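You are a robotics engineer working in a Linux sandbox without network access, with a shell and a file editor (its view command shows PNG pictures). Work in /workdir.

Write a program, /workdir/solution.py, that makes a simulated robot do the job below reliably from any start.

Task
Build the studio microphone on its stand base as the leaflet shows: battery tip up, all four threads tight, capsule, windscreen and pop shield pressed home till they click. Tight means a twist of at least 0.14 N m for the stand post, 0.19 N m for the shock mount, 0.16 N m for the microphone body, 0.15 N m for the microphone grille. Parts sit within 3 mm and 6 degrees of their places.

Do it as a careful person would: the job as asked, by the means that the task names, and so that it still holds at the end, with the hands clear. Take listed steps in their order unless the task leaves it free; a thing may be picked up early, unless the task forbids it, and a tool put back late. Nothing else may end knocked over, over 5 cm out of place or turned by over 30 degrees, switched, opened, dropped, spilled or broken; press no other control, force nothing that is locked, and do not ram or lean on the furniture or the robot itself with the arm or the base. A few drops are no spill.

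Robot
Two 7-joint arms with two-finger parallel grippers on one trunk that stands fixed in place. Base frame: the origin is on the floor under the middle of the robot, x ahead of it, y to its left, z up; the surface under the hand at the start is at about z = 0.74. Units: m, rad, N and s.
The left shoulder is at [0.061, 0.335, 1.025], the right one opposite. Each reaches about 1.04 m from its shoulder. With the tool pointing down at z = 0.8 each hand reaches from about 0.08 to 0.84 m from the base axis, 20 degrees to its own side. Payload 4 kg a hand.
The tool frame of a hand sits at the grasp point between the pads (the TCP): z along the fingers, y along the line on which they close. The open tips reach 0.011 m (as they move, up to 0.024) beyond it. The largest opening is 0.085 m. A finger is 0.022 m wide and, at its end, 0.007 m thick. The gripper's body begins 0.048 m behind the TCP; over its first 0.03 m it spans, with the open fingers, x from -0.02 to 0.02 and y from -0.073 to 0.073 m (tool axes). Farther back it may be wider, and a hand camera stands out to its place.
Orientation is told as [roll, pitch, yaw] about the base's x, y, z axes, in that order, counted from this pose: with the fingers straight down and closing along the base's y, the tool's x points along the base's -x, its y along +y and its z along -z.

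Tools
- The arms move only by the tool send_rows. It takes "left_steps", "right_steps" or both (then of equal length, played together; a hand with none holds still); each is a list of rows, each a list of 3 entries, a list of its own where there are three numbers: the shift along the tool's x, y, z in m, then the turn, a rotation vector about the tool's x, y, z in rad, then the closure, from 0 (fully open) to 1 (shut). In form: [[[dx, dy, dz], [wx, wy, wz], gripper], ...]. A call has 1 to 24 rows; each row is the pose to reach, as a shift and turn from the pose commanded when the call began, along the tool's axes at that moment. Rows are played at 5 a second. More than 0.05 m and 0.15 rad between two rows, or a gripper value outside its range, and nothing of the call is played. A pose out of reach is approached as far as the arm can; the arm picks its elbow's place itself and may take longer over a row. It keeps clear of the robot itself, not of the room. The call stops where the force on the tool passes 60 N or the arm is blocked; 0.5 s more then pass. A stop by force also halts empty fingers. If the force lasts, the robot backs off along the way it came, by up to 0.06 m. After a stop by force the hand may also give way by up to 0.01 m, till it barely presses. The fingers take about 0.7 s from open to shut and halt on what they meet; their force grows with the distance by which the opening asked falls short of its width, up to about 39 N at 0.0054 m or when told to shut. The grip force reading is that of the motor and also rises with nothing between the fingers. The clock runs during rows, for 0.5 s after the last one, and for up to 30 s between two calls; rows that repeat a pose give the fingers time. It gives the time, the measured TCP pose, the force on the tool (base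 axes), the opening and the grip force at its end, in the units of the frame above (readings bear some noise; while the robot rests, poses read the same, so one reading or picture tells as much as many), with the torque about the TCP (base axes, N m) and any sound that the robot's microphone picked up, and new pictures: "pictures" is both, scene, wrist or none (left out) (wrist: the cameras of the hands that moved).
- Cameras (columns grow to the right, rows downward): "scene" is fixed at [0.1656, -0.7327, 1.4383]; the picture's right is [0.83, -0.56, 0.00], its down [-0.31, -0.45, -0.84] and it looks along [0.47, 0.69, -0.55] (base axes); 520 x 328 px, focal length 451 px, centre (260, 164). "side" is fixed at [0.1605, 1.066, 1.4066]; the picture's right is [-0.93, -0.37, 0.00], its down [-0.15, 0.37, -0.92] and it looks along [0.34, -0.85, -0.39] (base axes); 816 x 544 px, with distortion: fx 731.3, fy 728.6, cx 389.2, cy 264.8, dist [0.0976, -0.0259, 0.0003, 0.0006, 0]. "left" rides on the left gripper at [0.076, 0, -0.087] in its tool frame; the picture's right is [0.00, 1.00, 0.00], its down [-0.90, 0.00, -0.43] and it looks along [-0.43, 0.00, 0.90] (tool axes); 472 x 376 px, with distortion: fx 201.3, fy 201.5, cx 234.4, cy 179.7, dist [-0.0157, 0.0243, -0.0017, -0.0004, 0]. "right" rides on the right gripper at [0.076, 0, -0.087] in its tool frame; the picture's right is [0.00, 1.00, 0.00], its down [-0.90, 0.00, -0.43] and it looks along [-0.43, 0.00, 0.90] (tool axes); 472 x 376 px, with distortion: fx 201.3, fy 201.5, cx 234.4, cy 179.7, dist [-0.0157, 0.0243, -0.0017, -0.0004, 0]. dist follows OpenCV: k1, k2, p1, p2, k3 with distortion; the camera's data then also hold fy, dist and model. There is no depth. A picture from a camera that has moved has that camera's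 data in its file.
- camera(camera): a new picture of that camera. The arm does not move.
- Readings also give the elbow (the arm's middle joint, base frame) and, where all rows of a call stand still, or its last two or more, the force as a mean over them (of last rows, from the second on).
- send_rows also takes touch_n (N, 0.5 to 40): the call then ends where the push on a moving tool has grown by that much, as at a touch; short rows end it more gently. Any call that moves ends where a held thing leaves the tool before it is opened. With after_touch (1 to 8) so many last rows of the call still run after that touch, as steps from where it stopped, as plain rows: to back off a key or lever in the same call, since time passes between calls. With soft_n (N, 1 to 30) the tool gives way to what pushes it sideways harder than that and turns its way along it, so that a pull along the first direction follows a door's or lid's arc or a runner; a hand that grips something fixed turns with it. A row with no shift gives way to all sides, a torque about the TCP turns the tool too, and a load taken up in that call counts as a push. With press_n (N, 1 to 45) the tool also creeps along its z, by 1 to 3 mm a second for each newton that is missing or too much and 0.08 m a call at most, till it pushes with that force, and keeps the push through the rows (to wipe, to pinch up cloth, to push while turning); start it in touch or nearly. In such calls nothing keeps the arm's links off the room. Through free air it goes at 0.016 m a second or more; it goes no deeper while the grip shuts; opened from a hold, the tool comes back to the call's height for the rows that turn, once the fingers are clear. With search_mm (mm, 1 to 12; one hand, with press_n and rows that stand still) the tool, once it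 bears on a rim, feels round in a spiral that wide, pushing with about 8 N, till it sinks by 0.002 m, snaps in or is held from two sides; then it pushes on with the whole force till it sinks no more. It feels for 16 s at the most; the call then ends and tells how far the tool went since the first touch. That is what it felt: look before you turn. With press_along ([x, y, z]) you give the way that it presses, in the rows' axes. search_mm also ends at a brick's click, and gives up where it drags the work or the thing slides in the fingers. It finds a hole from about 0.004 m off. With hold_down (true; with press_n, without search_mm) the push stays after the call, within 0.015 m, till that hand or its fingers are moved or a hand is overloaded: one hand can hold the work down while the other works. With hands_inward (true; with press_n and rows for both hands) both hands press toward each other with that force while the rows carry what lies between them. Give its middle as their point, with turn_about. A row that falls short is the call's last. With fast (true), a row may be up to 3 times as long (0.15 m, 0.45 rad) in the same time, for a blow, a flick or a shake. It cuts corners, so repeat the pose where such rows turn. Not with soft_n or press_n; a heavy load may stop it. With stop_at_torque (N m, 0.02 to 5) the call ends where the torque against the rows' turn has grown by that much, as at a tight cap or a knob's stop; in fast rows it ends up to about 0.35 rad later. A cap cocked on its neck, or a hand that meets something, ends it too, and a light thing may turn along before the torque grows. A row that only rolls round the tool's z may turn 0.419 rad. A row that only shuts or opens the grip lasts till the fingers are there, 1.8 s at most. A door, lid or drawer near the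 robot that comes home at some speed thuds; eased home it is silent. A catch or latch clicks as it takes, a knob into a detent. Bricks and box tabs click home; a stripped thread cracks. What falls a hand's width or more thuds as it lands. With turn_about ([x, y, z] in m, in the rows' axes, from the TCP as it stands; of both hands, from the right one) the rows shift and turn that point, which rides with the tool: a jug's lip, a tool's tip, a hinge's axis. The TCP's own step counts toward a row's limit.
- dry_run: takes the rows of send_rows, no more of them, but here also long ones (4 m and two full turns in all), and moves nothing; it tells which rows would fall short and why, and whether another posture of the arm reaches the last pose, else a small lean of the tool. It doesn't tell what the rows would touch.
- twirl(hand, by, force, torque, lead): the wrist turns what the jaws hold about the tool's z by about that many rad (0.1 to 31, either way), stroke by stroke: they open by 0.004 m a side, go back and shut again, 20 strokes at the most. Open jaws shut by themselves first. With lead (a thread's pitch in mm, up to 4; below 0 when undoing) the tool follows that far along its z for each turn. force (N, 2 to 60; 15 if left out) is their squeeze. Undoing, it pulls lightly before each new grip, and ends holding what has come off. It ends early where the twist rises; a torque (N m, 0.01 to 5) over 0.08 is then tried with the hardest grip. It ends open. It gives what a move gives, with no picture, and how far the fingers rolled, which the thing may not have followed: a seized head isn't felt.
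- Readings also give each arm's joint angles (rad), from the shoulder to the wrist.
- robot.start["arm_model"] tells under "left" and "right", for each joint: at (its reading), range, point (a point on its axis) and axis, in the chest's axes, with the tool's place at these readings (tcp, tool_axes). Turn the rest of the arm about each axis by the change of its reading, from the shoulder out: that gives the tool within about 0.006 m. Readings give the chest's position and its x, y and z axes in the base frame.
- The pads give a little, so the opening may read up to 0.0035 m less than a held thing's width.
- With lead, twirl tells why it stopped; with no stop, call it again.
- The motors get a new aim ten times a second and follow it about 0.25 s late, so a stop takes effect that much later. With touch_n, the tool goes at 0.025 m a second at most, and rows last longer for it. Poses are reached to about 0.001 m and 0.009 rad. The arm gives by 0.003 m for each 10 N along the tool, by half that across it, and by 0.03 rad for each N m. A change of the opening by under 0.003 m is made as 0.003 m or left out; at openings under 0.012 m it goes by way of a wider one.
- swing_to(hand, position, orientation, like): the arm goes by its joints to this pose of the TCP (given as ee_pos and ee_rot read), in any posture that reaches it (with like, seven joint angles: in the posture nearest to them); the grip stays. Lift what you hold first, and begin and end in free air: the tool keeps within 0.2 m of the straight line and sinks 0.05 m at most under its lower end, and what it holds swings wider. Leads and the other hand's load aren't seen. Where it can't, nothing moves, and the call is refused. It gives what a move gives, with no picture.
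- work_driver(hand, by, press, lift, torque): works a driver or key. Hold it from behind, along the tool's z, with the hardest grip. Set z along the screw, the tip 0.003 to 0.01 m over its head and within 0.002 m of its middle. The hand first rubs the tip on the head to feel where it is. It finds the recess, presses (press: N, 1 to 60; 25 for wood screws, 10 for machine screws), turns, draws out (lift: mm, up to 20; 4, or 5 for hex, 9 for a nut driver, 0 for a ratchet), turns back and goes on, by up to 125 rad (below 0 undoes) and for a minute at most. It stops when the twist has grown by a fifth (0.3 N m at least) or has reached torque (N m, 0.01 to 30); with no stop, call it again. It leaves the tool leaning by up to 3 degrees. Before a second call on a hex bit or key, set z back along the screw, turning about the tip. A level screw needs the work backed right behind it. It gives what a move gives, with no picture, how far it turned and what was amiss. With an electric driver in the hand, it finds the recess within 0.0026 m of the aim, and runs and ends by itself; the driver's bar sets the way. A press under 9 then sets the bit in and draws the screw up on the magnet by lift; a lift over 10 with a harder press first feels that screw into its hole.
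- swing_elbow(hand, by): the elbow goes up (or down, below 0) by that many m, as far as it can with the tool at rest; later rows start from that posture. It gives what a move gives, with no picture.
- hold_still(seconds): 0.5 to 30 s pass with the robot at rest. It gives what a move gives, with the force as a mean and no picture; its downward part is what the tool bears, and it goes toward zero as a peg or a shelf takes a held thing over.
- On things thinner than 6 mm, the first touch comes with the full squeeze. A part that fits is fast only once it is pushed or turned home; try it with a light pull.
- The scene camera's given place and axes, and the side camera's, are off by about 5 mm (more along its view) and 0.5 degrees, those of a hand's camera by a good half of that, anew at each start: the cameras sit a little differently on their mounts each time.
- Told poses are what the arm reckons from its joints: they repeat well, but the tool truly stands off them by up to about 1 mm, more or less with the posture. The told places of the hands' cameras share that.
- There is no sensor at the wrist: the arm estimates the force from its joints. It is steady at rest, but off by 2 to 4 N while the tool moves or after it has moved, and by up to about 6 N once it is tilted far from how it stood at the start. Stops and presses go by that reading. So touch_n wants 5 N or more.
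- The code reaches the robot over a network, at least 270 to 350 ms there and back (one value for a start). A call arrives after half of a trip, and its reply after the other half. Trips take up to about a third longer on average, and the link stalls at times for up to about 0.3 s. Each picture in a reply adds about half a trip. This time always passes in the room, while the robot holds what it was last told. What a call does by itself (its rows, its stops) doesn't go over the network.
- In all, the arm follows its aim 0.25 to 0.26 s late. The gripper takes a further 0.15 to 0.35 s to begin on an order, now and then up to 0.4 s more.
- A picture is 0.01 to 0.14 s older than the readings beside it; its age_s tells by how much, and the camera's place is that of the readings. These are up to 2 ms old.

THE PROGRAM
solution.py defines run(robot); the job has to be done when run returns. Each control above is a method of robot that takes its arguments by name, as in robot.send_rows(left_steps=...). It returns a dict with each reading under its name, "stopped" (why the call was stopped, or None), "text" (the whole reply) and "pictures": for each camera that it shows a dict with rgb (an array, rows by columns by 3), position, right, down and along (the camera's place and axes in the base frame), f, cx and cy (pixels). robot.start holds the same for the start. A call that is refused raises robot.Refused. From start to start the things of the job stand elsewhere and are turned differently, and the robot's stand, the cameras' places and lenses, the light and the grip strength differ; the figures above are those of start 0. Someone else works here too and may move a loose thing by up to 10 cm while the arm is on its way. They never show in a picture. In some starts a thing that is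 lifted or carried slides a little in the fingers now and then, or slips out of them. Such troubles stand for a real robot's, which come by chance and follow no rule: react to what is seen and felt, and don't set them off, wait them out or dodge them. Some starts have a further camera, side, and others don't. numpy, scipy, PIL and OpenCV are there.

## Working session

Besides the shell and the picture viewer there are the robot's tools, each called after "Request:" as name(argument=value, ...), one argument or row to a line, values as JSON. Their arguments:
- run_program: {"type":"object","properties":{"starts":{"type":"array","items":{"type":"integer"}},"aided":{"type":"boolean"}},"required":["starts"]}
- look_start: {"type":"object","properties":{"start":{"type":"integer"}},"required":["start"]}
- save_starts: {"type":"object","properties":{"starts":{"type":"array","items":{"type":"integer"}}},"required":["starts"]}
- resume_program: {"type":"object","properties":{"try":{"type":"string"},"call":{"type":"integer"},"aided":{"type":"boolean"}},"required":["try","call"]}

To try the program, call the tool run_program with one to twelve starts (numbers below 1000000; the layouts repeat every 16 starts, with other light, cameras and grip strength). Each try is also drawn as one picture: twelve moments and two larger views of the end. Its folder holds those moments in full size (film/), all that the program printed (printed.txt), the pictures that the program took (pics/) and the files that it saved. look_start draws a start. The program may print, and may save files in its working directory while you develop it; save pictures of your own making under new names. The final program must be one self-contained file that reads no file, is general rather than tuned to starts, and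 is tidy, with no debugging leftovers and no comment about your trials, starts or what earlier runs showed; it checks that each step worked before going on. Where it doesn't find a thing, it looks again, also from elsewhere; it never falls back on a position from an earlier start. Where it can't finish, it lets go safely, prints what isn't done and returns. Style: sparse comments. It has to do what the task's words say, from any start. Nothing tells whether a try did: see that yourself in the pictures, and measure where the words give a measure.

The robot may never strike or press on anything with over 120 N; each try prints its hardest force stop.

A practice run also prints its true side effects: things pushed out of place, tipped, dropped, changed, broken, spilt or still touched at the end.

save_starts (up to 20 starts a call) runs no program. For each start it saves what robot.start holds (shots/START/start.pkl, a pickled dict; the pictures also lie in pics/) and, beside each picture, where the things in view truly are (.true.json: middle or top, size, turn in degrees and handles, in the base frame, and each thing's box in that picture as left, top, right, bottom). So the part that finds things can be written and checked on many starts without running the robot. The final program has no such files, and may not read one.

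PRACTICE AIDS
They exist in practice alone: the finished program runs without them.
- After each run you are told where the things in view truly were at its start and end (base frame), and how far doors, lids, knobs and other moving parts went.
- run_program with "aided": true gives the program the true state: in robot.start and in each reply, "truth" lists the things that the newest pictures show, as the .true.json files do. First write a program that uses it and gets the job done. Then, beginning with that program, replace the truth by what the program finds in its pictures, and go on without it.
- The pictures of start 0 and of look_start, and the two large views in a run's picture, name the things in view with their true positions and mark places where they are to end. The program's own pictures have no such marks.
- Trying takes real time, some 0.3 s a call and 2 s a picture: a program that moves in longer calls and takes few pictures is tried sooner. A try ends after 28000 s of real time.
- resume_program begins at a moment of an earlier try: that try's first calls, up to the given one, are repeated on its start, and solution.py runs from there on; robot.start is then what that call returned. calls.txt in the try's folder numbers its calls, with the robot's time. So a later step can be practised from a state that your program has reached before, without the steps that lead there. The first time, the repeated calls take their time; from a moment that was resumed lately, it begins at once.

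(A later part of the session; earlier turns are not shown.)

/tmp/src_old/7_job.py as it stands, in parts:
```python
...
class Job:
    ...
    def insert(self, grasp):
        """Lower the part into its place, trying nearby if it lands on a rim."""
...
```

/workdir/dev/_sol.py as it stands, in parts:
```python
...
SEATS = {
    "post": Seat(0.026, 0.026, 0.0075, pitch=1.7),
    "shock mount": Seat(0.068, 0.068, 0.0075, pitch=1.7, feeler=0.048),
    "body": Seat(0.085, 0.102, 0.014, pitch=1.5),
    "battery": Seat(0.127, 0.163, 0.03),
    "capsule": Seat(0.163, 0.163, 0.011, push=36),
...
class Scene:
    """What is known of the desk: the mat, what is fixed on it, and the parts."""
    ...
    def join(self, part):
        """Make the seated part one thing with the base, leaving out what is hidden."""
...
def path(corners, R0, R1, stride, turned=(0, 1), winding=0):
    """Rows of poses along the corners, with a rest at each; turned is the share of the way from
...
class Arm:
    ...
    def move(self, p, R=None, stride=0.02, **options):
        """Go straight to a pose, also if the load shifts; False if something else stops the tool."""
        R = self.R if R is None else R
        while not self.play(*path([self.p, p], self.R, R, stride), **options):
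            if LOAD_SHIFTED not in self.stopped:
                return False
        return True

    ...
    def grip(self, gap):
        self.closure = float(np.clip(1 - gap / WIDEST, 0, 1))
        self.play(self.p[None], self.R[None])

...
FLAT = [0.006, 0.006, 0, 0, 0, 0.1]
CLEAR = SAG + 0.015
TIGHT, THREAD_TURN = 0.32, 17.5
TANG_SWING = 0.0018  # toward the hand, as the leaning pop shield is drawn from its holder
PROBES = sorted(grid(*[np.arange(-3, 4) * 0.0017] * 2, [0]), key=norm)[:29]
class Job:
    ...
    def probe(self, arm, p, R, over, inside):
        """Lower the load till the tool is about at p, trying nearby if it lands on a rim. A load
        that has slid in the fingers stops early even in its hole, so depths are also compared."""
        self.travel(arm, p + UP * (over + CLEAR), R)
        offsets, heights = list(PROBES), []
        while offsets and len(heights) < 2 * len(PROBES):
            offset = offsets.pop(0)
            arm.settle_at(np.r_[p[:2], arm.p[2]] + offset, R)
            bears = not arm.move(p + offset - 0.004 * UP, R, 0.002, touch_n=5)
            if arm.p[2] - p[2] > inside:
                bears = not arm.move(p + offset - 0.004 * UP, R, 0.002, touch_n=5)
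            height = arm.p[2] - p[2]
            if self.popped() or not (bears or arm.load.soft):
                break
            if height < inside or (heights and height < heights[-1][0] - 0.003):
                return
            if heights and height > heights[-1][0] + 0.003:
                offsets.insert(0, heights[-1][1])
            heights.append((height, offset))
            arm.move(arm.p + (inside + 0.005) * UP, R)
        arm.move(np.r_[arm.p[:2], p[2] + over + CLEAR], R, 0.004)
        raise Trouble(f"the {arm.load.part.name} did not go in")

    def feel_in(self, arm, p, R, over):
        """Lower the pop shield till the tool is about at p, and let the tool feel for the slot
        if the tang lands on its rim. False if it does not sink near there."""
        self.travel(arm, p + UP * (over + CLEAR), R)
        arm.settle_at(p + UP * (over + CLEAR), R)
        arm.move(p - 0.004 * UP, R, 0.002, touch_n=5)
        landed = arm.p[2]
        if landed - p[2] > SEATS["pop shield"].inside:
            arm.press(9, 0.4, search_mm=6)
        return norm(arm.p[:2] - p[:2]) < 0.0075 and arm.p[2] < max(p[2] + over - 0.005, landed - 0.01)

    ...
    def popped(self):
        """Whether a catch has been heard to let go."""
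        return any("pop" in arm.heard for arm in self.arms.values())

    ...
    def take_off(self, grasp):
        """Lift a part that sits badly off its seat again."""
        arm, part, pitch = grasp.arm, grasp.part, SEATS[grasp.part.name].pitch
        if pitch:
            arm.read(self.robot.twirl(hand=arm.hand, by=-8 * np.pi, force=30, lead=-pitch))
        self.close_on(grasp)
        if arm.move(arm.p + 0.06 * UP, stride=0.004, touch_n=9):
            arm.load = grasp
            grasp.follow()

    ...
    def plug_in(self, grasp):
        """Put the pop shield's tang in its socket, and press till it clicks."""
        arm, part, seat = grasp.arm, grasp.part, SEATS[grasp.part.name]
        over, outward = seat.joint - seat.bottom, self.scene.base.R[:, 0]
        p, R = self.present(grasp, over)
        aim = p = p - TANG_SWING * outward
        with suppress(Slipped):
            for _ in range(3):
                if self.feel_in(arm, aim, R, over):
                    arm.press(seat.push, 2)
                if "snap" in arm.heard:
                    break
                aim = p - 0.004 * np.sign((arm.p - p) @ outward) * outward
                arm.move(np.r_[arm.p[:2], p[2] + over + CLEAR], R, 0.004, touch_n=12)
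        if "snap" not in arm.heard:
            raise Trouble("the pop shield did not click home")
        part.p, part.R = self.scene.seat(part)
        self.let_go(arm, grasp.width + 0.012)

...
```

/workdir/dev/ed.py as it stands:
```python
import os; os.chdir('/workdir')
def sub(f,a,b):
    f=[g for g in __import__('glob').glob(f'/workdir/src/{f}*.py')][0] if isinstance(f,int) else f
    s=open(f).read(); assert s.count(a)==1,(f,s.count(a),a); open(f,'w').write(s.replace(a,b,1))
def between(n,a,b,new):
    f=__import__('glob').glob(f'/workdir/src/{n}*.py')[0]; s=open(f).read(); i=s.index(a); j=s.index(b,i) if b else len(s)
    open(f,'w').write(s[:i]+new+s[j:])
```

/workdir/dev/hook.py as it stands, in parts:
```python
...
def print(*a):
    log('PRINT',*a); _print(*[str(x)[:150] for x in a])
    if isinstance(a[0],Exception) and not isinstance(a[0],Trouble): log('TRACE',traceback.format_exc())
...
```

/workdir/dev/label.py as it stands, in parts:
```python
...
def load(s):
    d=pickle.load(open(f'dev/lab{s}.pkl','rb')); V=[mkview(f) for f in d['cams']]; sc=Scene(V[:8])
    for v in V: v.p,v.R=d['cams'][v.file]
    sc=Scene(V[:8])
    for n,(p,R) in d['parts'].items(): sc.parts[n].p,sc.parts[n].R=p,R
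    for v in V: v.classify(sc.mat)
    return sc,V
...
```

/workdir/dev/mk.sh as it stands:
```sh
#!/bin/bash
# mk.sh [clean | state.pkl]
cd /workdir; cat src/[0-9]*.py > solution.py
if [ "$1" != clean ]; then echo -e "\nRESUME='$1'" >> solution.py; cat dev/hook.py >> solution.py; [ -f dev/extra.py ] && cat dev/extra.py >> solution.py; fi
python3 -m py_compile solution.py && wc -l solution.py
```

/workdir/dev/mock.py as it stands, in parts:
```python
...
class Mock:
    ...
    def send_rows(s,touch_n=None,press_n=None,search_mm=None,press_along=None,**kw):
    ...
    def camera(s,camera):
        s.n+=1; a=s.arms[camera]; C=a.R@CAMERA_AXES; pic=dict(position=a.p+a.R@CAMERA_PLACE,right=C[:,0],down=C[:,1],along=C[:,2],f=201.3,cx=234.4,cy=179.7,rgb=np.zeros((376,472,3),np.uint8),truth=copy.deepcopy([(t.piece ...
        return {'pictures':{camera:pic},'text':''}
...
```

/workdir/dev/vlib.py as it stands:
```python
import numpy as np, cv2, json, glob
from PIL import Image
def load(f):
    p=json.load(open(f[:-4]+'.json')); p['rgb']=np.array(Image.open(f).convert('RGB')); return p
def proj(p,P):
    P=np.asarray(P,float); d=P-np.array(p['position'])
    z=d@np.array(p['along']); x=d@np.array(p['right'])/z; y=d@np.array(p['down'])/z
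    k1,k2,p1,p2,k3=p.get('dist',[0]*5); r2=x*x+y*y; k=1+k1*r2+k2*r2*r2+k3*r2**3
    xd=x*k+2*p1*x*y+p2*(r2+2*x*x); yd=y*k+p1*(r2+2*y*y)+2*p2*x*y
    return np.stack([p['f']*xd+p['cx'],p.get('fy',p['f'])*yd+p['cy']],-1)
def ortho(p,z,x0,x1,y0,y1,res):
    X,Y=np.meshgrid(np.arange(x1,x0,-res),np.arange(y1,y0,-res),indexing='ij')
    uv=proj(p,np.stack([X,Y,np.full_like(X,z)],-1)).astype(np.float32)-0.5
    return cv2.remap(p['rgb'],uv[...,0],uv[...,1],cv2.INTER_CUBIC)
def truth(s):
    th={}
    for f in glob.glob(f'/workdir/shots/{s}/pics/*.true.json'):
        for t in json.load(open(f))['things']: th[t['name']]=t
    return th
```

Request:
resume_program(
  try="042_start125",
  call=227,
)

```text
start 125: the program ran to its end; ended at 651 s after 1 calls; force stops 0; side effects: mc mount is still touched; picture: runs/043_start125/film.png
truly, at the start (base frame, m): stand base middle [0.519, 0.185, 0.767], turned 147.0 degrees; microphone battery middle [0.503, -0.125, 0.777], turned -17.0 degrees; stand post middle [0.69, -0.17, 0.763], turned 36.0 degrees; shock mount middle [0.707, -0.034, 0.769], turned -95.0 degrees; microphone body middle [0.624, -0.012, 0.774], turned 7.0 degrees; microphone capsule middle [0.687, -0.269, 0.765], turned -115.0 degrees; microphone grille middle [0.614, -0.226, 0.78], turned -93.0 degrees; foam windscreen middle [0.526, -0.364, 0.779], turned -109.0 degrees; pop shield middle [0.639, 0.131, 0.861], turned -93.0 degrees; blue plug middle [0.554, 0.347, 0.747], turned -90.0 degrees
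truly, at the end (base frame, m): stand base middle [0.377, -0.036, 0.758], turned 50.0 degrees; microphone battery middle [0.503, -0.125, 0.777], turned -17.0 degrees; stand post middle [0.377, -0.036, 0.792], turned 108.0 degrees; shock mount middle [0.379, -0.032, 0.835], turned 167.0 degrees; microphone body middle [0.623, -0.012, 0.774], turned -82.0 degrees; microphone capsule middle [0.687, -0.269, 0.765], turned -115.0 degrees; microphone grille middle [0.614, -0.226, 0.78], turned -93.0 degrees; foam windscreen middle [0.526, -0.364, 0.779], turned -109.0 degrees; pop shield middle [0.637, 0.131, 0.861], turned -93.0 degrees; patch bay middle [0.586, 0.645, 0.766], turned -90.0 degrees; yellow plug middle [0.539, 0.471, 0.747], turned -90.0 degrees; yellow plug middle [0.539, 0.431, 0.747], turned -90.0 degrees; green plug middle [0.712, 0.553, 0.747], turned 0.0 degrees; yellow patch lead middle [0.659, 0.451, 0.743]; microphone board middle [0.767, -0.103, 0.754], turned -93.0 degrees; blue plug middle [0.554, 0.387, 0.747], turned -90.0 degrees
truly, parts that move: mailer left back ear turns from 90 (shut) to 0 (open) degrees: 0 at the start, 0 to 0 on the way, 0 at the end; mailer left inner wall turns from 90 (shut) to 0 (open) degrees: 0 at the start, 0 to 0 on the way, 0 at the end; mailer left lid wing turns from 90 (shut) to 0 (open) degrees: 0 at the start, 0 to 0 on the way, 0 at the end; mailer left wall top turns from 90 (shut) to 0 (open) degrees: 0 at the start, 0 to 0 on the way, 0 at the end; mailer left outer wall turns from 90 (shut) to 0 (open) degrees: 0 at the start, 0 to 0 on the way, 0 at the end
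time_s: 650.2
left_ee_pos: [0.5404, 0.6007, 1.0982]
left_ee_rot: [0.002, 0.003, 1.299]
left_ft_force: [1.5, 0.0, -0.4]
left_ft_torque: [-0.01, 0.46, -0.2]
left_finger_gap: 0.0851
left_finger_force: 0.0
left_joint angles: [-0.452, 0.606, 0.148, 0.848, -0.086, 1.696, 2.409]
left_elbow: [0.274, 0.44, 1.3699]
right_ee_pos: [0.3806, -0.0328, 0.8667]
right_ee_rot: [0.002, -0.007, -0.222]
right_ft_force: [-0.3, 0.5, 0.7]
right_ft_torque: [-0.01, -0.1, 0.04]
right_finger_gap: 0.0533
right_finger_force: 31.7
right_joint angles: [0.499, 0.546, -0.36, 1.803, 0.255, 0.833, 1.937]
right_elbow: [0.2532, -0.2309, 1.3859]
right joints allow a turn about the tool's z of: [6.283, -1.92]
chest position: [-0.0, -0.0001, 1.0248]
chest axes: [[1.0, 0.0, 0.0], [0.0, 1.0, 0.0], [0.0, 0.0, 1.0]]
stopped in row 6 (right hand): the force on the tool changed by as much as was asked; the commanded pose now lies on t
```

Request:
resume_program(
  try="042_start124",
  call=32,
)

```text
start 124: the program ran to its end; ended at 88 s after 1 calls; force stops 0; side effects: mc base is still touched; picture: runs/044_start124/film.png
truly, at the start (base frame, m): stand base middle [0.619, 0.064, 0.77], turned 97.0 degrees; microphone battery middle [0.586, -0.187, 0.777], turned 127.0 degrees; stand post middle [0.569, 0.246, 0.763], turned -171.0 degrees; shock mount middle [0.754, 0.153, 0.769], turned -51.0 degrees; microphone body middle [0.755, 0.037, 0.774], turned 64.0 degrees; microphone capsule middle [0.646, -0.168, 0.765], turned 90.0 degrees; microphone grille middle [0.731, -0.066, 0.774], turned -162.0 degrees; foam windscreen middle [0.737, -0.207, 0.779], turned 83.0 degrees; pop shield middle [0.676, 0.278, 0.861], turned -89.0 degrees
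truly, at the end (base frame, m): stand base middle [0.616, 0.056, 0.77], turned 97.0 degrees; microphone battery middle [0.586, -0.187, 0.777], turned 127.0 degrees; stand post middle [0.569, 0.246, 0.763], turned -171.0 degrees; shock mount middle [0.754, 0.153, 0.769], turned -51.0 degrees; microphone body middle [0.755, 0.037, 0.774], turned 64.0 degrees; microphone capsule middle [0.646, -0.168, 0.765], turned 90.0 degrees; microphone grille middle [0.731, -0.066, 0.774], turned -162.0 degrees; foam windscreen middle [0.737, -0.207, 0.779], turned 83.0 degrees; pop shield middle [0.676, 0.278, 0.861], turned -89.0 degrees; microphone board middle [0.82, 0.053, 0.754], turned -89.0 degrees; leaflet middle [0.904, 0.055, 0.885], turned -89.0 degrees; yellow plug middle [0.589, 0.571, 0.747], turned -90.0 degrees; yellow plug middle [0.589, 0.531, 0.747], turned -90.0 degrees; patch bay middle [0.636, 0.745, 0.766], turned -90.0 degrees; blue plug middle [0.604, 0.487, 0.747], turned -90.0 degrees; blue plug middle [0.604, 0.447, 0.747], turned -90.0 degrees
truly, parts that move: mailer left back ear turns from 90 (shut) to 0 (open) degrees: 0 at the start, 0 to 0 on the way, 0 at the end; mailer left outer wall turns from 90 (shut) to 0 (open) degrees: 0 at the start, 0 to 0 on the way, 0 at the end; mailer left wall top turns from 90 (shut) to 0 (open) degrees: 0 at the start, 0 to 0 on the way, 0 at the end; mailer left inner wall turns from 90 (shut) to 0 (open) degrees: 0 at the start, 0 to 0 on the way, 0 at the end; mailer left lid wing turns from 90 (shut) to 0 (open) degrees: 0 at the start, 0 to 0 on the way, 0 at the end; mailer back wall turns from 90 (shut) to 0 (open) degrees: -0 at the start, -0 to -0 on the way, -0 at the end
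time_s: 87.5
left_ee_pos: [0.5403, 0.5999, 1.1001]
left_ee_rot: [-0.002, 0.002, 1.293]
left_ft_force: [-0.4, 0.0, -1.3]
left_ft_torque: [0.03, -0.02, 0.23]
left_finger_gap: 0.0851
left_finger_force: 0.1
left_joint angles: [-0.394, 0.606, 0.279, 0.853, -0.161, 1.7, 2.454]
left_elbow: [0.2799, 0.428, 1.3699]
right_ee_pos: [0.6145, 0.0535, 0.7904]
right_ee_rot: [-0.012, -0.037, -2.236]
right_ft_force: [-2.3, -0.8, -3.5]
right_ft_torque: [0.24, 0.21, 0.12]
right_finger_gap: 0.026
right_finger_force: 28.7
right_joint angles: [0.595, 1.162, -0.024, 0.709, 0.024, 1.311, 0.293]
right_elbow: [0.382, -0.1181, 1.1919]
right joints allow a turn about the tool's z of: [3.665, -2.967]
chest position: [-0.0001, 0.0, 1.0247]
chest axes: [[1.0, 0.0, 0.0], [0.0, 1.0, 0.0], [0.0, 0.0, 1.0]]
stops so far: 1
stopped in row 5 (right hand): the arm was blocked; the commanded pose is now the measured one
```

```bash
cd /workdir && sed -n 218,228p runs/042_start125/calls.txt; cat > solution.py <<'E'
import numpy as np
def run(robot):
    def show(r):
        print(r["right_ee_pos"], r["right_ft_force"], r["right_ft_torque"], r["right_finger_gap"], r.get("stopped"), [(t["name"][:8], t["centre"], t["tilt"]) for t in r.get("truth", []) if t["name"] in ("stand base", "shock mount")])
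    show(robot.start)
    show(robot.camera(camera="scene"))
    for i in range(5):
        r = robot.send_rows(right_steps=[[[0, 0, -0.003], [0, 0, 0], 1.0]] * 2, pictures="scene")
        show(r)
E
```

```text
218 634.4 s swing_elbow
219 634.8 s camera
220 637.4 s send_rows
221 641.8 s send_rows
222 643.2 s send_rows
223 644.4 s send_rows
224 645.7 s send_rows
225 646.9 s send_rows
226 648.1 s send_rows
227 650.2 s send_rows
228 651.6 s send_rows
```

Request:
resume_program(
  try="042_start125",
  call=222,
  aided=true,
)

```text
start 125: the program crashed; ended at 644 s after 1 calls; force stops 0; side effects: mc mount is still touched; picture: runs/045_start125/film.png
truly, at the start (base frame, m): stand base middle [0.519, 0.185, 0.767], turned 147.0 degrees; microphone battery middle [0.503, -0.125, 0.777], turned -17.0 degrees; stand post middle [0.69, -0.17, 0.763], turned 36.0 degrees; shock mount middle [0.707, -0.034, 0.769], turned -95.0 degrees; microphone body middle [0.624, -0.012, 0.774], turned 7.0 degrees; microphone capsule middle [0.687, -0.269, 0.765], turned -115.0 degrees; microphone grille middle [0.614, -0.226, 0.78], turned -93.0 degrees; foam windscreen middle [0.526, -0.364, 0.779], turned -109.0 degrees; pop shield middle [0.639, 0.131, 0.861], turned -93.0 degrees; blue plug middle [0.554, 0.347, 0.747], turned -90.0 degrees
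truly, at the end (base frame, m): stand base middle [0.383, -0.031, 0.758], turned 50.0 degrees; microphone battery middle [0.503, -0.125, 0.777], turned -17.0 degrees; stand post middle [0.383, -0.031, 0.792], turned 109.0 degrees; shock mount middle [0.383, -0.031, 0.83], turned 167.0 degrees; microphone body middle [0.623, -0.012, 0.774], turned -82.0 degrees; microphone capsule middle [0.687, -0.269, 0.765], turned -115.0 degrees; microphone grille middle [0.614, -0.226, 0.78], turned -93.0 degrees; foam windscreen middle [0.526, -0.364, 0.779], turned -109.0 degrees; pop shield middle [0.637, 0.131, 0.861], turned -93.0 degrees; patch bay middle [0.586, 0.645, 0.766], turned -90.0 degrees; yellow plug middle [0.539, 0.471, 0.747], turned -90.0 degrees; yellow plug middle [0.539, 0.431, 0.747], turned -90.0 degrees; green plug middle [0.712, 0.553, 0.747], turned 0.0 degrees; yellow patch lead middle [0.659, 0.451, 0.743]; microphone board middle [0.767, -0.103, 0.754], turned -93.0 degrees; blue plug middle [0.554, 0.387, 0.747], turned -90.0 degrees
truly, parts that move: mailer left back ear turns from 90 (shut) to 0 (open) degrees: 0 at the start, 0 to 0 on the way, 0 at the end; mailer left inner wall turns from 90 (shut) to 0 (open) degrees: 0 at the start, 0 to 0 on the way, 0 at the end; mailer left lid wing turns from 90 (shut) to 0 (open) degrees: 0 at the start, 0 to 0 on the way, 0 at the end; mailer left wall top turns from 90 (shut) to 0 (open) degrees: 0 at the start, 0 to 0 on the way, 0 at the end; mailer left outer wall turns from 90 (shut) to 0 (open) degrees: 0 at the start, 0 to 0 on the way, 0 at the end
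[0.3845, -0.0316, 0.8612] [2.8, 2.3, 1.5] [-0.28, -0.09, -0.1] 0.0533 stopped in row 3 (right hand): the force on the tool changed by as much as was asked; the commanded pose now lies on the row's line, as far along as the tool got [('stand ba', [0.383, -0.031, 0.758], 0), ('shock mo', [0.383, -0.031, 0.83], 0)]
Traceback (most recent call last):
  File "solution.py", line 6, in run
    show(robot.camera(camera="scene"))
    ~~~~^^^^^^^^^^^^^^^^^^^^^^^^^^^^^^
  File "solution.py", line 4, in show
    print(r["right_ee_pos"], r["right_ft_force"], r["right_ft_torque"], r["right_finger_gap"], r.get("stopped"), [(t["name"][:8], t["centre"], t["tilt"]) for t in r.get("truth", []) if t["name"] in ("stand base", "shock mount")])
          ~^^^^^^^^^^^^^^^^
KeyError: 'right_ee_pos'
```

```bash
cd /workdir && sed -i '/robot.camera/d' solution.py
```

```text
(no output)
```

Request:
resume_program(
  try="042_start125",
  call=222,
  aided=true,
)

```text
start 125: the program ran to its end; ended at 650 s after 5 calls; force stops 0; side effects: mc mount is still touched; picture: runs/046_start125/film.png
truly, at the start (base frame, m): stand base middle [0.519, 0.185, 0.767], turned 147.0 degrees; microphone battery middle [0.503, -0.125, 0.777], turned -17.0 degrees; stand post middle [0.69, -0.17, 0.763], turned 36.0 degrees; shock mount middle [0.707, -0.034, 0.769], turned -95.0 degrees; microphone body middle [0.624, -0.012, 0.774], turned 7.0 degrees; microphone capsule middle [0.687, -0.269, 0.765], turned -115.0 degrees; microphone grille middle [0.614, -0.226, 0.78], turned -93.0 degrees; foam windscreen middle [0.526, -0.364, 0.779], turned -109.0 degrees; pop shield middle [0.639, 0.131, 0.861], turned -93.0 degrees; blue plug middle [0.554, 0.347, 0.747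], turned -90.0 degrees
truly, at the end (base frame, m): stand base middle [0.383, -0.031, 0.758], turned 50.0 degrees; microphone battery middle [0.503, -0.125, 0.777], turned -17.0 degrees; stand post middle [0.383, -0.031, 0.792], turned 109.0 degrees; shock mount middle [0.381, -0.032, 0.845], turned 167.0 degrees; microphone body middle [0.623, -0.012, 0.774], turned -82.0 degrees; microphone capsule middle [0.687, -0.269, 0.765], turned -115.0 degrees; microphone grille middle [0.614, -0.226, 0.78], turned -93.0 degrees; foam windscreen middle [0.526, -0.364, 0.779], turned -109.0 degrees; pop shield middle [0.637, 0.131, 0.861], turned -93.0 degrees; patch bay middle [0.586, 0.645, 0.766], turned -90.0 degrees; yellow plug middle [0.539, 0.471, 0.747], turned -90.0 degrees; yellow plug middle [0.539, 0.431, 0.747], turned -90.0 degrees; green plug middle [0.712, 0.553, 0.747], turned 0.0 degrees; yellow patch lead middle [0.659, 0.451, 0.743]; blue plug middle [0.554, 0.387, 0.747], turned -90.0 degrees; microphone board middle [0.767, -0.103, 0.754], turned -93.0 degrees
[0.3845, -0.0316, 0.8612] [2.8, 2.3, 1.5] [-0.28, -0.09, -0.1] 0.0533 stopped in row 3 (right hand): the force on the tool changed by as much as was asked; the commanded pose now lies on the row's line, as far along as the tool got [('stand ba', [0.383, -0.031, 0.758], 0), ('shock mo', [0.383, -0.031, 0.83], 0)]
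[0.384, -0.0323, 0.8637] [2.6, 1.1, -0.5] [-0.01, -0.2, -0.28] 0.0533 None [('stand ba', [0.383, -0.031, 0.758], 0), ('shock mo', [0.382, -0.032, 0.833], 0)]
[0.3828, -0.0317, 0.8674] [0.4, 0.0, -1.4] [0.09, 0.0, -0.25] 0.0533 None [('stand ba', [0.383, -0.031, 0.758], 0), ('shock mo', [0.381, -0.031, 0.836], 0)]
[0.3829, -0.032, 0.871] [-0.7, -0.4, -0.5] [0.18, -0.13, -0.17] 0.0533 None [('stand ba', [0.383, -0.031, 0.758], 0), ('shock mo', [0.381, -0.032, 0.84], 0)]
[0.3828, -0.0322, 0.8737] [-0.4, -0.4, -0.4] [0.15, -0.12, -0.14] 0.0533 None [('stand ba', [0.383, -0.031, 0.758], 0), ('shock mo', [0.381, -0.032, 0.842], 0)]
[0.3829, -0.0323, 0.8765] [-0.8, -1.0, -1.1] [0.21, -0.14, -0.11] 0.0533 None [('stand ba', [0.383, -0.031, 0.758], 0), ('shock mo', [0.381, -0.032, 0.845], 0)]
```

```bash
cd /workdir && python3 - <<'E'
import sys; sys.path.insert(0,'dev')
from ed import *
sub(7,'''        """Lower the load till the tool is about at p, trying nearby if it lands on a rim. A load
        that has slid in the fingers stops early even in its hole, so depths are also compared."""''',
'''        """Lower the load till the tool is about at p, trying nearby if it lands on a rim. A load
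        that has slid in the fingers stops early even in its hole, so depths are also compared;
        one that stops above the highest rim has slid too far, and needs a new grip."""''')
sub(7,'''            if self.popped() or not (bears or arm.load.soft):
                break''','''            if self.popped() or not (bears or arm.load.soft) or height > max(over, inside) + 0.005:
                break''')
E
dev/mk.sh /workdir/runs/042_start125/state172.pkl; grep -h "touch at" runs/042_start12*/log.txt | wc -l; python3 - <<'E'
import sys; sys.path.insert(0,'/workdir/dev')
from sl import *
sc=Scene()
for n in list(SEATS)[:-1]:
    print(n, round((sc.base.length-SEATS[n].bottom)*1e3,1), SEATS[n].inside*1e3); sc.join(sc.parts[n])
E
```

```text
1821 solution.py
233
post 10.0 7.5
shock mount 10.0 7.5
body 17.1 14.0
battery 36.0 30.0
capsule 14.0 11.0
grille 42.0 5.0
windscreen 44.5 60.0
```

Request:
resume_program(
  try="042_start125",
  call=172,
)

```text
start 125: the program ran to its end; ended at 2103 s after 558 calls; force stops 0; side effects: none; picture: runs/047_start125/film.png
truly, at the start (base frame, m): stand base middle [0.519, 0.185, 0.767], turned 147.0 degrees; microphone battery middle [0.503, -0.125, 0.777], turned -17.0 degrees; stand post middle [0.69, -0.17, 0.763], turned 36.0 degrees; shock mount middle [0.707, -0.034, 0.769], turned -95.0 degrees; microphone body middle [0.624, -0.012, 0.774], turned 7.0 degrees; microphone capsule middle [0.687, -0.269, 0.765], turned -115.0 degrees; microphone grille middle [0.614, -0.226, 0.78], turned -93.0 degrees; foam windscreen middle [0.526, -0.364, 0.779], turned -109.0 degrees; pop shield middle [0.639, 0.131, 0.861], turned -93.0 degrees; blue plug middle [0.554, 0.347, 0.747], turned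 -90.0 degrees
truly, at the end (base frame, m): stand base middle [0.38, -0.037, 0.758], turned 41.0 degrees; microphone battery middle [0.38, -0.036, 0.892], turned -26.0 degrees; stand post middle [0.38, -0.037, 0.792], turned 99.0 degrees; shock mount middle [0.38, -0.037, 0.825], turned -68.0 degrees; microphone body middle [0.38, -0.037, 0.864], turned 16.0 degrees; microphone capsule middle [0.38, -0.037, 0.92], turned 119.0 degrees; microphone grille middle [0.38, -0.037, 0.923], turned 173.0 degrees; foam windscreen middle [0.38, -0.037, 0.934], turned -73.0 degrees; pop shield middle [0.415, -0.077, 0.865], turned 40.0 degrees; patch bay middle [0.586, 0.645, 0.766], turned -90.0 degrees; album middle [0.548, -0.555, 0.748], turned -95.0 degrees; mailer left back ear middle [0.51, -0.7, 0.741], turned to 0.0 degrees (shut 90.0, open 0.0); tuner box middle [0.433, -0.528, 0.749], turned -3.0 degrees; yellow plug middle [0.539, 0.471, 0.747], turned -90.0 degrees; mailer left inner wall middle [0.413, -0.626, 0.741], turned to 0.0 degrees (shut 90.0, open 0.0); mailer left lid wing middle [0.609, -0.714, 0.741], turned to 0.0 degrees (shut 90.0, open 0.0)
truly, parts that move: mailer left back ear turns from 90 (shut) to 0 (open) degrees: 0 at the start, 0 to 0 on the way, 0 at the end; mailer left inner wall turns from 90 (shut) to 0 (open) degrees: 0 at the start, 0 to 0 on the way, 0 at the end; mailer left lid wing turns from 90 (shut) to 0 (open) degrees: 0 at the start, 0 to 0 on the way, 0 at the end; mailer left wall top turns from 90 (shut) to 0 (open) degrees: 0 at the start, 0 to 0 on the way, 0 at the end; mailer left outer wall turns from 90 (shut) to 0 (open) degrees: 0 at the start, 0 to 0 on the way, 0 at the end
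the shock mount did not go in
```

```bash
cd /workdir && head -36 runs/047_start125/log.txt | cut -c1-170; cat dev/t14.py | head -30
```

```text
172    0 == step shock mount
178  529 tower at (382.7 -32.3 758.0) tilt 0
180  537 review 1 shock mount at (707.9 -37.2 769.0) tilt 0 q 2.7 
183  549 review 2 shock mount at (707.6 -36.2 769.0) tilt 0 q 2.6 
184  556 pick shock mount r S a15 lean 15 m12 w54
187  561 there 7553 q 2.36 d 4.2
191  573     touch at +9.1 F [-0.6  1.6  0.9]
194  578 set shock mount (582.2 -138.7 752.0)
196  582 review 1 shock mount at (581.3 -140.9 769.1) tilt 0 q 3.0 
199  594 review 2 shock mount at (582.8 -140.2 769.1) tilt 0 q 3.0 
200  600 pick shock mount r F a0 lean 0 m12 w54
206  609 there 7392 q 2.92 d 1.9
217  641 hold at (421.3 -64.1 876.3) tilt 0
222  654     touch at +13.3 F [-1.4  2.1  1.6]
223  655     touch at +13.3 F [-1.3  2.1  1.6]
228  662     touch at +18.6 F [-0.8  0.9  1.6]
229  664     touch at +18.6 F [-1.4  0.   1.7]
234  671     touch at +18.7 F [-0.6  0.8  1. ]
235  673     touch at +18.7 F [-0.5  0.6  1.1]
240  680     touch at +18.7 F [0.5 1.3 1.3]
241  682     touch at +18.7 F [0.5 1.5 1.2]
246  689     touch at +18.6 F [0.  0.5 2.2]
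247  690     touch at +18.6 F [-0.1  0.2  2.3]
252  698     touch at +18.8 F [-0.7  0.5  1.5]
253  699     touch at +18.8 F [-1.   0.2  1.2]
258  707     touch at +18.8 F [-1.2  0.   1.6]
259  708     touch at +18.8 F [-1.5 -0.1  1.9]
264  716     touch at +18.6 F [-1.8  1.4  2. ]
265  717     touch at +18.6 F [-1.8  1.4  2.1]
270  725     touch at +18.8 F [0.1 0.  0.9]
271  726     touch at +18.8 F [-0.1  0.   0.9]
276  734     touch at +18.6 F [0.2 0.2 1.5]
277  735     touch at +18.6 F [-0.1  0.1  1.4]
282  742     touch at +19.0 F [0.  1.7 0.8]
283  744     touch at +19.0 F [0.1 1.7 0.7]
284  747 PRINT the shock mount did not go in
"""shield pick coverage over holder places"""
from sl import *
def job(a):
    x,yaw=a; o=''
    for y in (.04,.1,.16,.22,.26,.29,.32,.35,.38):
        sc,arms=state('037_start116',480); sh=sc.parts['pop shield']; m=sc.mat; m.clutter=None
        m.R=turn(UP*np.radians(yaw)); m.p=np.array([x,y,MAT])-m.R@FIXTURES['holder'][0]
        for f in sc.fixtures: f.p,f.R=m.p+m.R@FIXTURES[f.name][0],m.R
        sp=placed(grid([-0.125], np.arange(-0.24, 0.2, 0.02), [0]), m.p, m.R); sc.base.p=sp[np.abs(sp[:,1]+.04).argmin()]*[1,1,0]+UP*DESK
        sh.p,sh.R=sc.holder.p,sc.holder.R@turn(np.array([0,-.04,0]))
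        g=plan_grasp(sc,arms,sh)
        o+=' ------' if g is None else ' '+g.arm.hand[0]+'FSLX'[g.use]+'%2.0f%2.0f'%(np.degrees(angle_between(-g.R[:,2],sh.axis)),np.degrees(np.arcsin(abs(g.R[:,1]@sh.R[:,0]))))
    return '%.2f %2d'%a+o
if __name__=='__main__':
    import multiprocessing as mp
    with mp.Pool(2) as P: print('\n'.join(P.map(job,[(x,w) for x in (.54,.58,.64,.70,.74) for w in (-7,0,7)])))
```

```bash
cd /workdir && cat > solution.py <<'E'
import numpy as np
def run(robot):
    def show(r):
        print(r["right_ee_pos"], r["right_ft_force"], (r.get("stopped") or "")[:30], [(t["centre"], t["tilt"]) for t in r.get("truth", []) if t["name"] in ("stand base", "shock mount")])
    show(robot.start)
    r = robot.send_rows(right_steps=[[[0, 0, -0.0125], [0, 0, 0], 1.0]] * 2, pictures="scene"); show(r)
    for i in range(2):
        d = np.array([0.3809, -0.0323, 0]) - np.array(r["right_ee_pos"]) * [1, 1, 0]
        from scipy.spatial.transform import Rotation
        R = Rotation.from_euler("xyz", r["right_ee_rot"]).as_matrix() @ np.diag([-1., 1, -1])
        r = robot.send_rows(right_steps=[[(d @ R).tolist(), [0, 0, 0], 1.0]] * 2, pictures="scene"); show(r)
    for i in range(7):
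        r = robot.send_rows(right_steps=[[[0, 0, 0.002], [0, 0, 0], 1.0]] * 2, pictures="scene", touch_n=5)
        show(r)
E
```

```text
(no output)
```

Request:
resume_program(
  try="042_start125",
  call=222,
  aided=true,
)

```text
start 125: the program ran to its end; ended at 657 s after 10 calls; force stops 0; side effects: mc mount is still touched; picture: runs/048_start125/film.png
truly, at the start (base frame, m): stand base middle [0.519, 0.185, 0.767], turned 147.0 degrees; microphone battery middle [0.503, -0.125, 0.777], turned -17.0 degrees; stand post middle [0.69, -0.17, 0.763], turned 36.0 degrees; shock mount middle [0.707, -0.034, 0.769], turned -95.0 degrees; microphone body middle [0.624, -0.012, 0.774], turned 7.0 degrees; microphone capsule middle [0.687, -0.269, 0.765], turned -115.0 degrees; microphone grille middle [0.614, -0.226, 0.78], turned -93.0 degrees; foam windscreen middle [0.526, -0.364, 0.779], turned -109.0 degrees; pop shield middle [0.639, 0.131, 0.861], turned -93.0 degrees; blue plug middle [0.554, 0.347, 0.747], turned -90.0 degrees
truly, at the end (base frame, m): stand base middle [0.378, -0.035, 0.758], turned 51.0 degrees; microphone battery middle [0.503, -0.125, 0.777], turned -17.0 degrees; stand post middle [0.378, -0.035, 0.792], turned 109.0 degrees; shock mount middle [0.379, -0.031, 0.835], turned 167.0 degrees; microphone body middle [0.623, -0.012, 0.774], turned -82.0 degrees; microphone capsule middle [0.687, -0.269, 0.765], turned -115.0 degrees; microphone grille middle [0.614, -0.226, 0.78], turned -93.0 degrees; foam windscreen middle [0.526, -0.364, 0.779], turned -109.0 degrees; pop shield middle [0.637, 0.131, 0.861], turned -93.0 degrees; patch bay middle [0.586, 0.645, 0.766], turned -90.0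 degrees; yellow plug middle [0.539, 0.471, 0.747], turned -90.0 degrees; yellow plug middle [0.539, 0.431, 0.747], turned -90.0 degrees; green plug middle [0.712, 0.553, 0.747], turned 0.0 degrees; yellow patch lead middle [0.659, 0.451, 0.743]; microphone board middle [0.767, -0.103, 0.754], turned -93.0 degrees; blue plug middle [0.554, 0.387, 0.747], turned -90.0 degrees
[0.3845, -0.0316, 0.8612] [2.8, 2.3, 1.5] stopped in row 3 (right hand): [([0.383, -0.031, 0.758], 0), ([0.383, -0.031, 0.83], 0)]
[0.383, -0.0323, 0.8743] [0.3, -0.6, 0.7]  [([0.378, -0.035, 0.758], 0), ([0.381, -0.032, 0.843], 1)]
[0.3805, -0.0321, 0.8742] [0.1, -1.3, 0.8]  [([0.378, -0.035, 0.758], 0), ([0.379, -0.032, 0.843], 1)]
[0.3805, -0.0322, 0.8741] [0.3, -1.3, 0.7]  [([0.378, -0.035, 0.758], 0), ([0.379, -0.032, 0.843], 1)]
[0.3812, -0.032, 0.8725] [0.3, -1.7, 0.0]  [([0.378, -0.035, 0.758], 0), ([0.379, -0.031, 0.841], 1)]
[0.3808, -0.0318, 0.8701] [-0.3, -1.7, 0.1]  [([0.378, -0.035, 0.758], 0), ([0.379, -0.031, 0.839], 1)]
[0.3809, -0.0321, 0.8677] [0.0, -0.6, 0.6]  [([0.378, -0.035, 0.758], 0), ([0.379, -0.031, 0.837], 1)]
[0.381, -0.032, 0.8669] [0.4, -0.4, 2.5]  [([0.378, -0.035, 0.758], 0), ([0.379, -0.031, 0.835], 1)]
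[0.381, -0.032, 0.8668] [-0.2, -0.8, 5.9]  [([0.378, -0.035, 0.758], 0), ([0.379, -0.031, 0.835], 1)]
[0.381, -0.0319, 0.8668] [-0.9, -1.5, 10.1]  [([0.378, -0.035, 0.758], 0), ([0.379, -0.031, 0.835], 1)]
[0.381, -0.0319, 0.8668] [-1.0, -1.2, 13.6]  [([0.378, -0.035, 0.758], 0), ([0.379, -0.031, 0.835], 1)]
```

```bash
cd /workdir && cat > solution.py <<'E'
import numpy as np
def run(robot):
    def show(r):
        print(r["right_ee_pos"], r["right_ft_force"], (r.get("stopped") or "")[:30], [(t["centre"], t["tilt"]) for t in r.get("truth", []) if t["name"] in ("stand base", "shock mount")])
    def rows(d, n, **k):
        r = robot.send_rows(right_steps=[[[0, 0, d * min(i + 1, n) / n], [0, 0, 0], 1.0] for i in range(n + 1)], pictures="scene", **k); show(r)
    show(robot.start)
    for n in (7, 7, 5, 4, 3, 2):
        rows(-0.0125, n)
        rows(0.02, 10, touch_n=5)
        rows(0.008, 4, touch_n=5)
E
```

```text
(no output)
```

Request:
resume_program(
  try="042_start125",
  call=222,
  aided=true,
)

```text
start 125: the program ran to its end; ended at 681 s after 18 calls; force stops 0; side effects: mc mount is still touched; picture: runs/049_start125/film.png
truly, at the start (base frame, m): stand base middle [0.519, 0.185, 0.767], turned 147.0 degrees; microphone battery middle [0.503, -0.125, 0.777], turned -17.0 degrees; stand post middle [0.69, -0.17, 0.763], turned 36.0 degrees; shock mount middle [0.707, -0.034, 0.769], turned -95.0 degrees; microphone body middle [0.624, -0.012, 0.774], turned 7.0 degrees; microphone capsule middle [0.687, -0.269, 0.765], turned -115.0 degrees; microphone grille middle [0.614, -0.226, 0.78], turned -93.0 degrees; foam windscreen middle [0.526, -0.364, 0.779], turned -109.0 degrees; pop shield middle [0.639,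 0.131, 0.861], turned -93.0 degrees; blue plug middle [0.554, 0.347, 0.747], turned -90.0 degrees
truly, at the end (base frame, m): stand base middle [0.38, -0.033, 0.758], turned 50.0 degrees; microphone battery middle [0.503, -0.125, 0.777], turned -17.0 degrees; stand post middle [0.38, -0.033, 0.792], turned 109.0 degrees; shock mount middle [0.381, -0.032, 0.834], turned 167.0 degrees; microphone body middle [0.623, -0.012, 0.774], turned -82.0 degrees; microphone capsule middle [0.687, -0.269, 0.765], turned -115.0 degrees; microphone grille middle [0.614, -0.226, 0.78], turned -93.0 degrees; foam windscreen middle [0.526, -0.364, 0.779], turned -109.0 degrees; pop shield middle [0.637, 0.131, 0.861], turned -93.0 degrees; patch bay middle [0.586, 0.645, 0.766], turned -90.0 degrees; yellow plug middle [0.539, 0.471, 0.747], turned -90.0 degrees; yellow plug middle [0.539, 0.431, 0.747], turned -90.0 degrees; green plug middle [0.712, 0.553, 0.747], turned 0.0 degrees; yellow patch lead middle [0.659, 0.451, 0.743]; microphone board middle [0.767, -0.103, 0.754], turned -93.0 degrees; blue plug middle [0.554, 0.387, 0.747], turned -90.0 degrees
[0.3845, -0.0316, 0.8612] [2.8, 2.3, 1.5] stopped in row 3 (right hand): [([0.383, -0.031, 0.758], 0), ([0.383, -0.031, 0.83], 0)]
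[0.383, -0.0322, 0.8736] [-1.4, -0.4, -0.6]  [([0.383, -0.031, 0.758], 0), ([0.381, -0.032, 0.842], 0)]
[0.3836, -0.032, 0.8652] [-0.5, 0.5, 0.8] stopped in row 7 (right hand): [([0.383, -0.031, 0.758], 0), ([0.382, -0.031, 0.834], 0)]
[0.3838, -0.032, 0.8615] [0.4, 0.8, 1.0] stopped in row 4 (right hand): [([0.383, -0.031, 0.758], 0), ([0.382, -0.031, 0.83], 1)]
[0.3833, -0.0324, 0.8742] [-0.4, 0.0, -0.7]  [([0.383, -0.031, 0.758], 0), ([0.382, -0.032, 0.843], 1)]
[0.3844, -0.0318, 0.8614] [2.0, 1.7, 1.2] stopped in row 9 (right hand): [([0.383, -0.031, 0.758], 0), ([0.383, -0.031, 0.83], 0)]
[0.3843, -0.0318, 0.8614] [2.3, 1.9, 1.7] stopped in row 3 (right hand): [([0.383, -0.031, 0.758], 0), ([0.383, -0.031, 0.83], 0)]
[0.3831, -0.0317, 0.8737] [-0.2, -0.1, -0.2]  [([0.383, -0.031, 0.758], 0), ([0.381, -0.031, 0.843], 0)]
[0.3844, -0.0318, 0.8613] [2.2, 1.0, 0.7] stopped in row 9 (right hand): [([0.383, -0.031, 0.758], 0), ([0.383, -0.031, 0.83], 0)]
[0.3844, -0.0318, 0.8613] [2.6, 1.1, 0.5] stopped in row 3 (right hand): [([0.383, -0.031, 0.758], 0), ([0.383, -0.031, 0.83], 0)]
[0.3826, -0.032, 0.8743] [-0.7, 0.4, -0.7]  [([0.382, -0.032, 0.758], 0), ([0.381, -0.031, 0.843], 0)]
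[0.384, -0.0318, 0.8614] [2.0, 0.1, 1.0] stopped in row 8 (right hand): [([0.382, -0.032, 0.758], 0), ([0.382, -0.032, 0.83], 0)]
[0.384, -0.0319, 0.8614] [1.4, 0.4, 1.8] stopped in row 3 (right hand): [([0.382, -0.032, 0.758], 0), ([0.382, -0.032, 0.83], 0)]
[0.3831, -0.0321, 0.8744] [-0.9, 1.2, -1.4]  [([0.382, -0.032, 0.758], 0), ([0.381, -0.032, 0.843], 0)]
[0.3838, -0.0323, 0.8614] [0.7, 0.8, -0.3] stopped in row 8 (right hand): [([0.382, -0.032, 0.758], 0), ([0.382, -0.032, 0.83], 0)]
[0.3838, -0.0323, 0.8614] [0.1, 0.2, 0.3] stopped in row 3 (right hand): [([0.382, -0.032, 0.758], 0), ([0.382, -0.032, 0.83], 0)]
[0.3826, -0.0323, 0.8741] [0.1, -0.5, -0.8]  [([0.38, -0.033, 0.758], 0), ([0.381, -0.032, 0.842], 0)]
[0.3824, -0.0325, 0.8652] [-0.8, -0.1, 0.1] stopped in row 7 (right hand): [([0.38, -0.033, 0.758], 0), ([0.381, -0.032, 0.834], 0)]
[0.3824, -0.0325, 0.8652] [-0.7, 0.0, 0.2] stopped in row 3 (right hand): [([0.38, -0.033, 0.758], 0), ([0.381, -0.032, 0.834], 0)]
```

```bash
cd /workdir && python3 - <<'E'
import sys; sys.path.insert(0,'dev')
from ed import *
sub(7,'''            arm.move(arm.p + (inside + 0.005) * UP, R)
        arm.move(np.r_[arm.p[:2], p[2] + over + CLEAR], R, 0.004)''','''            arm.move(arm.p + (inside + 0.005) * UP, R, CREEP)
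        arm.move(np.r_[arm.p[:2], p[2] + over + CLEAR], R, CREEP)''')
sub(7,'''            bears = not arm.move(p + offset - 0.004 * UP, R, 0.002, touch_n=5)
            if arm.p[2] - p[2] > inside:
                bears = not arm.move(p + offset - 0.004 * UP, R, 0.002, touch_n=5)''','''            bears = not arm.move(p + offset - 0.004 * UP, R, CREEP, touch_n=5)
            if arm.p[2] - p[2] > inside:
                bears = not arm.move(p + offset - 0.004 * UP, R, CREEP, touch_n=5)''')
sub(7,'''        arm.move(p - 0.004 * UP, R, 0.002, touch_n=5)
        landed''','''        arm.move(p - 0.004 * UP, R, CREEP, touch_n=5)
        landed''')
sub(7,'''p[2] + over + CLEAR], R, 0.004, touch_n=12)''','''p[2] + over + CLEAR], R, CREEP, touch_n=12)''')
sub(7,'''arm.p + 0.06 * UP, stride=0.004, touch_n=9)''','''arm.p + 0.06 * UP, stride=CREEP, touch_n=9)''')
sub(7,'''CLEAR = SAG + 0.015
''','''CLEAR = SAG + 0.015
CREEP = 0.002  # a row's length into a hole or out of it; a quicker pull can drag the base along
''')
E
dev/mk.sh; grep -n "CREEP" solution.py | cut -c1-120
```

```text
1822 solution.py
1231:CREEP = 0.002  # a row's length into a hole or out of it; a quicker pull can drag the base along
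1524:            bears = not arm.move(p + offset - 0.004 * UP, R, CREEP, touch_n=5)
1526:                bears = not arm.move(p + offset - 0.004 * UP, R, CREEP, touch_n=5)
1535:            arm.move(arm.p + (inside + 0.005) * UP, R, CREEP)
1536:        arm.move(np.r_[arm.p[:2], p[2] + over + CLEAR], R, CREEP)
1544:        arm.move(p - 0.004 * UP, R, CREEP, touch_n=5)
1610:        if arm.move(arm.p + 0.06 * UP, stride=CREEP, touch_n=9):
1654:                arm.move(np.r_[arm.p[:2], p[2] + over + CLEAR], R, CREEP, touch_n=12)
```

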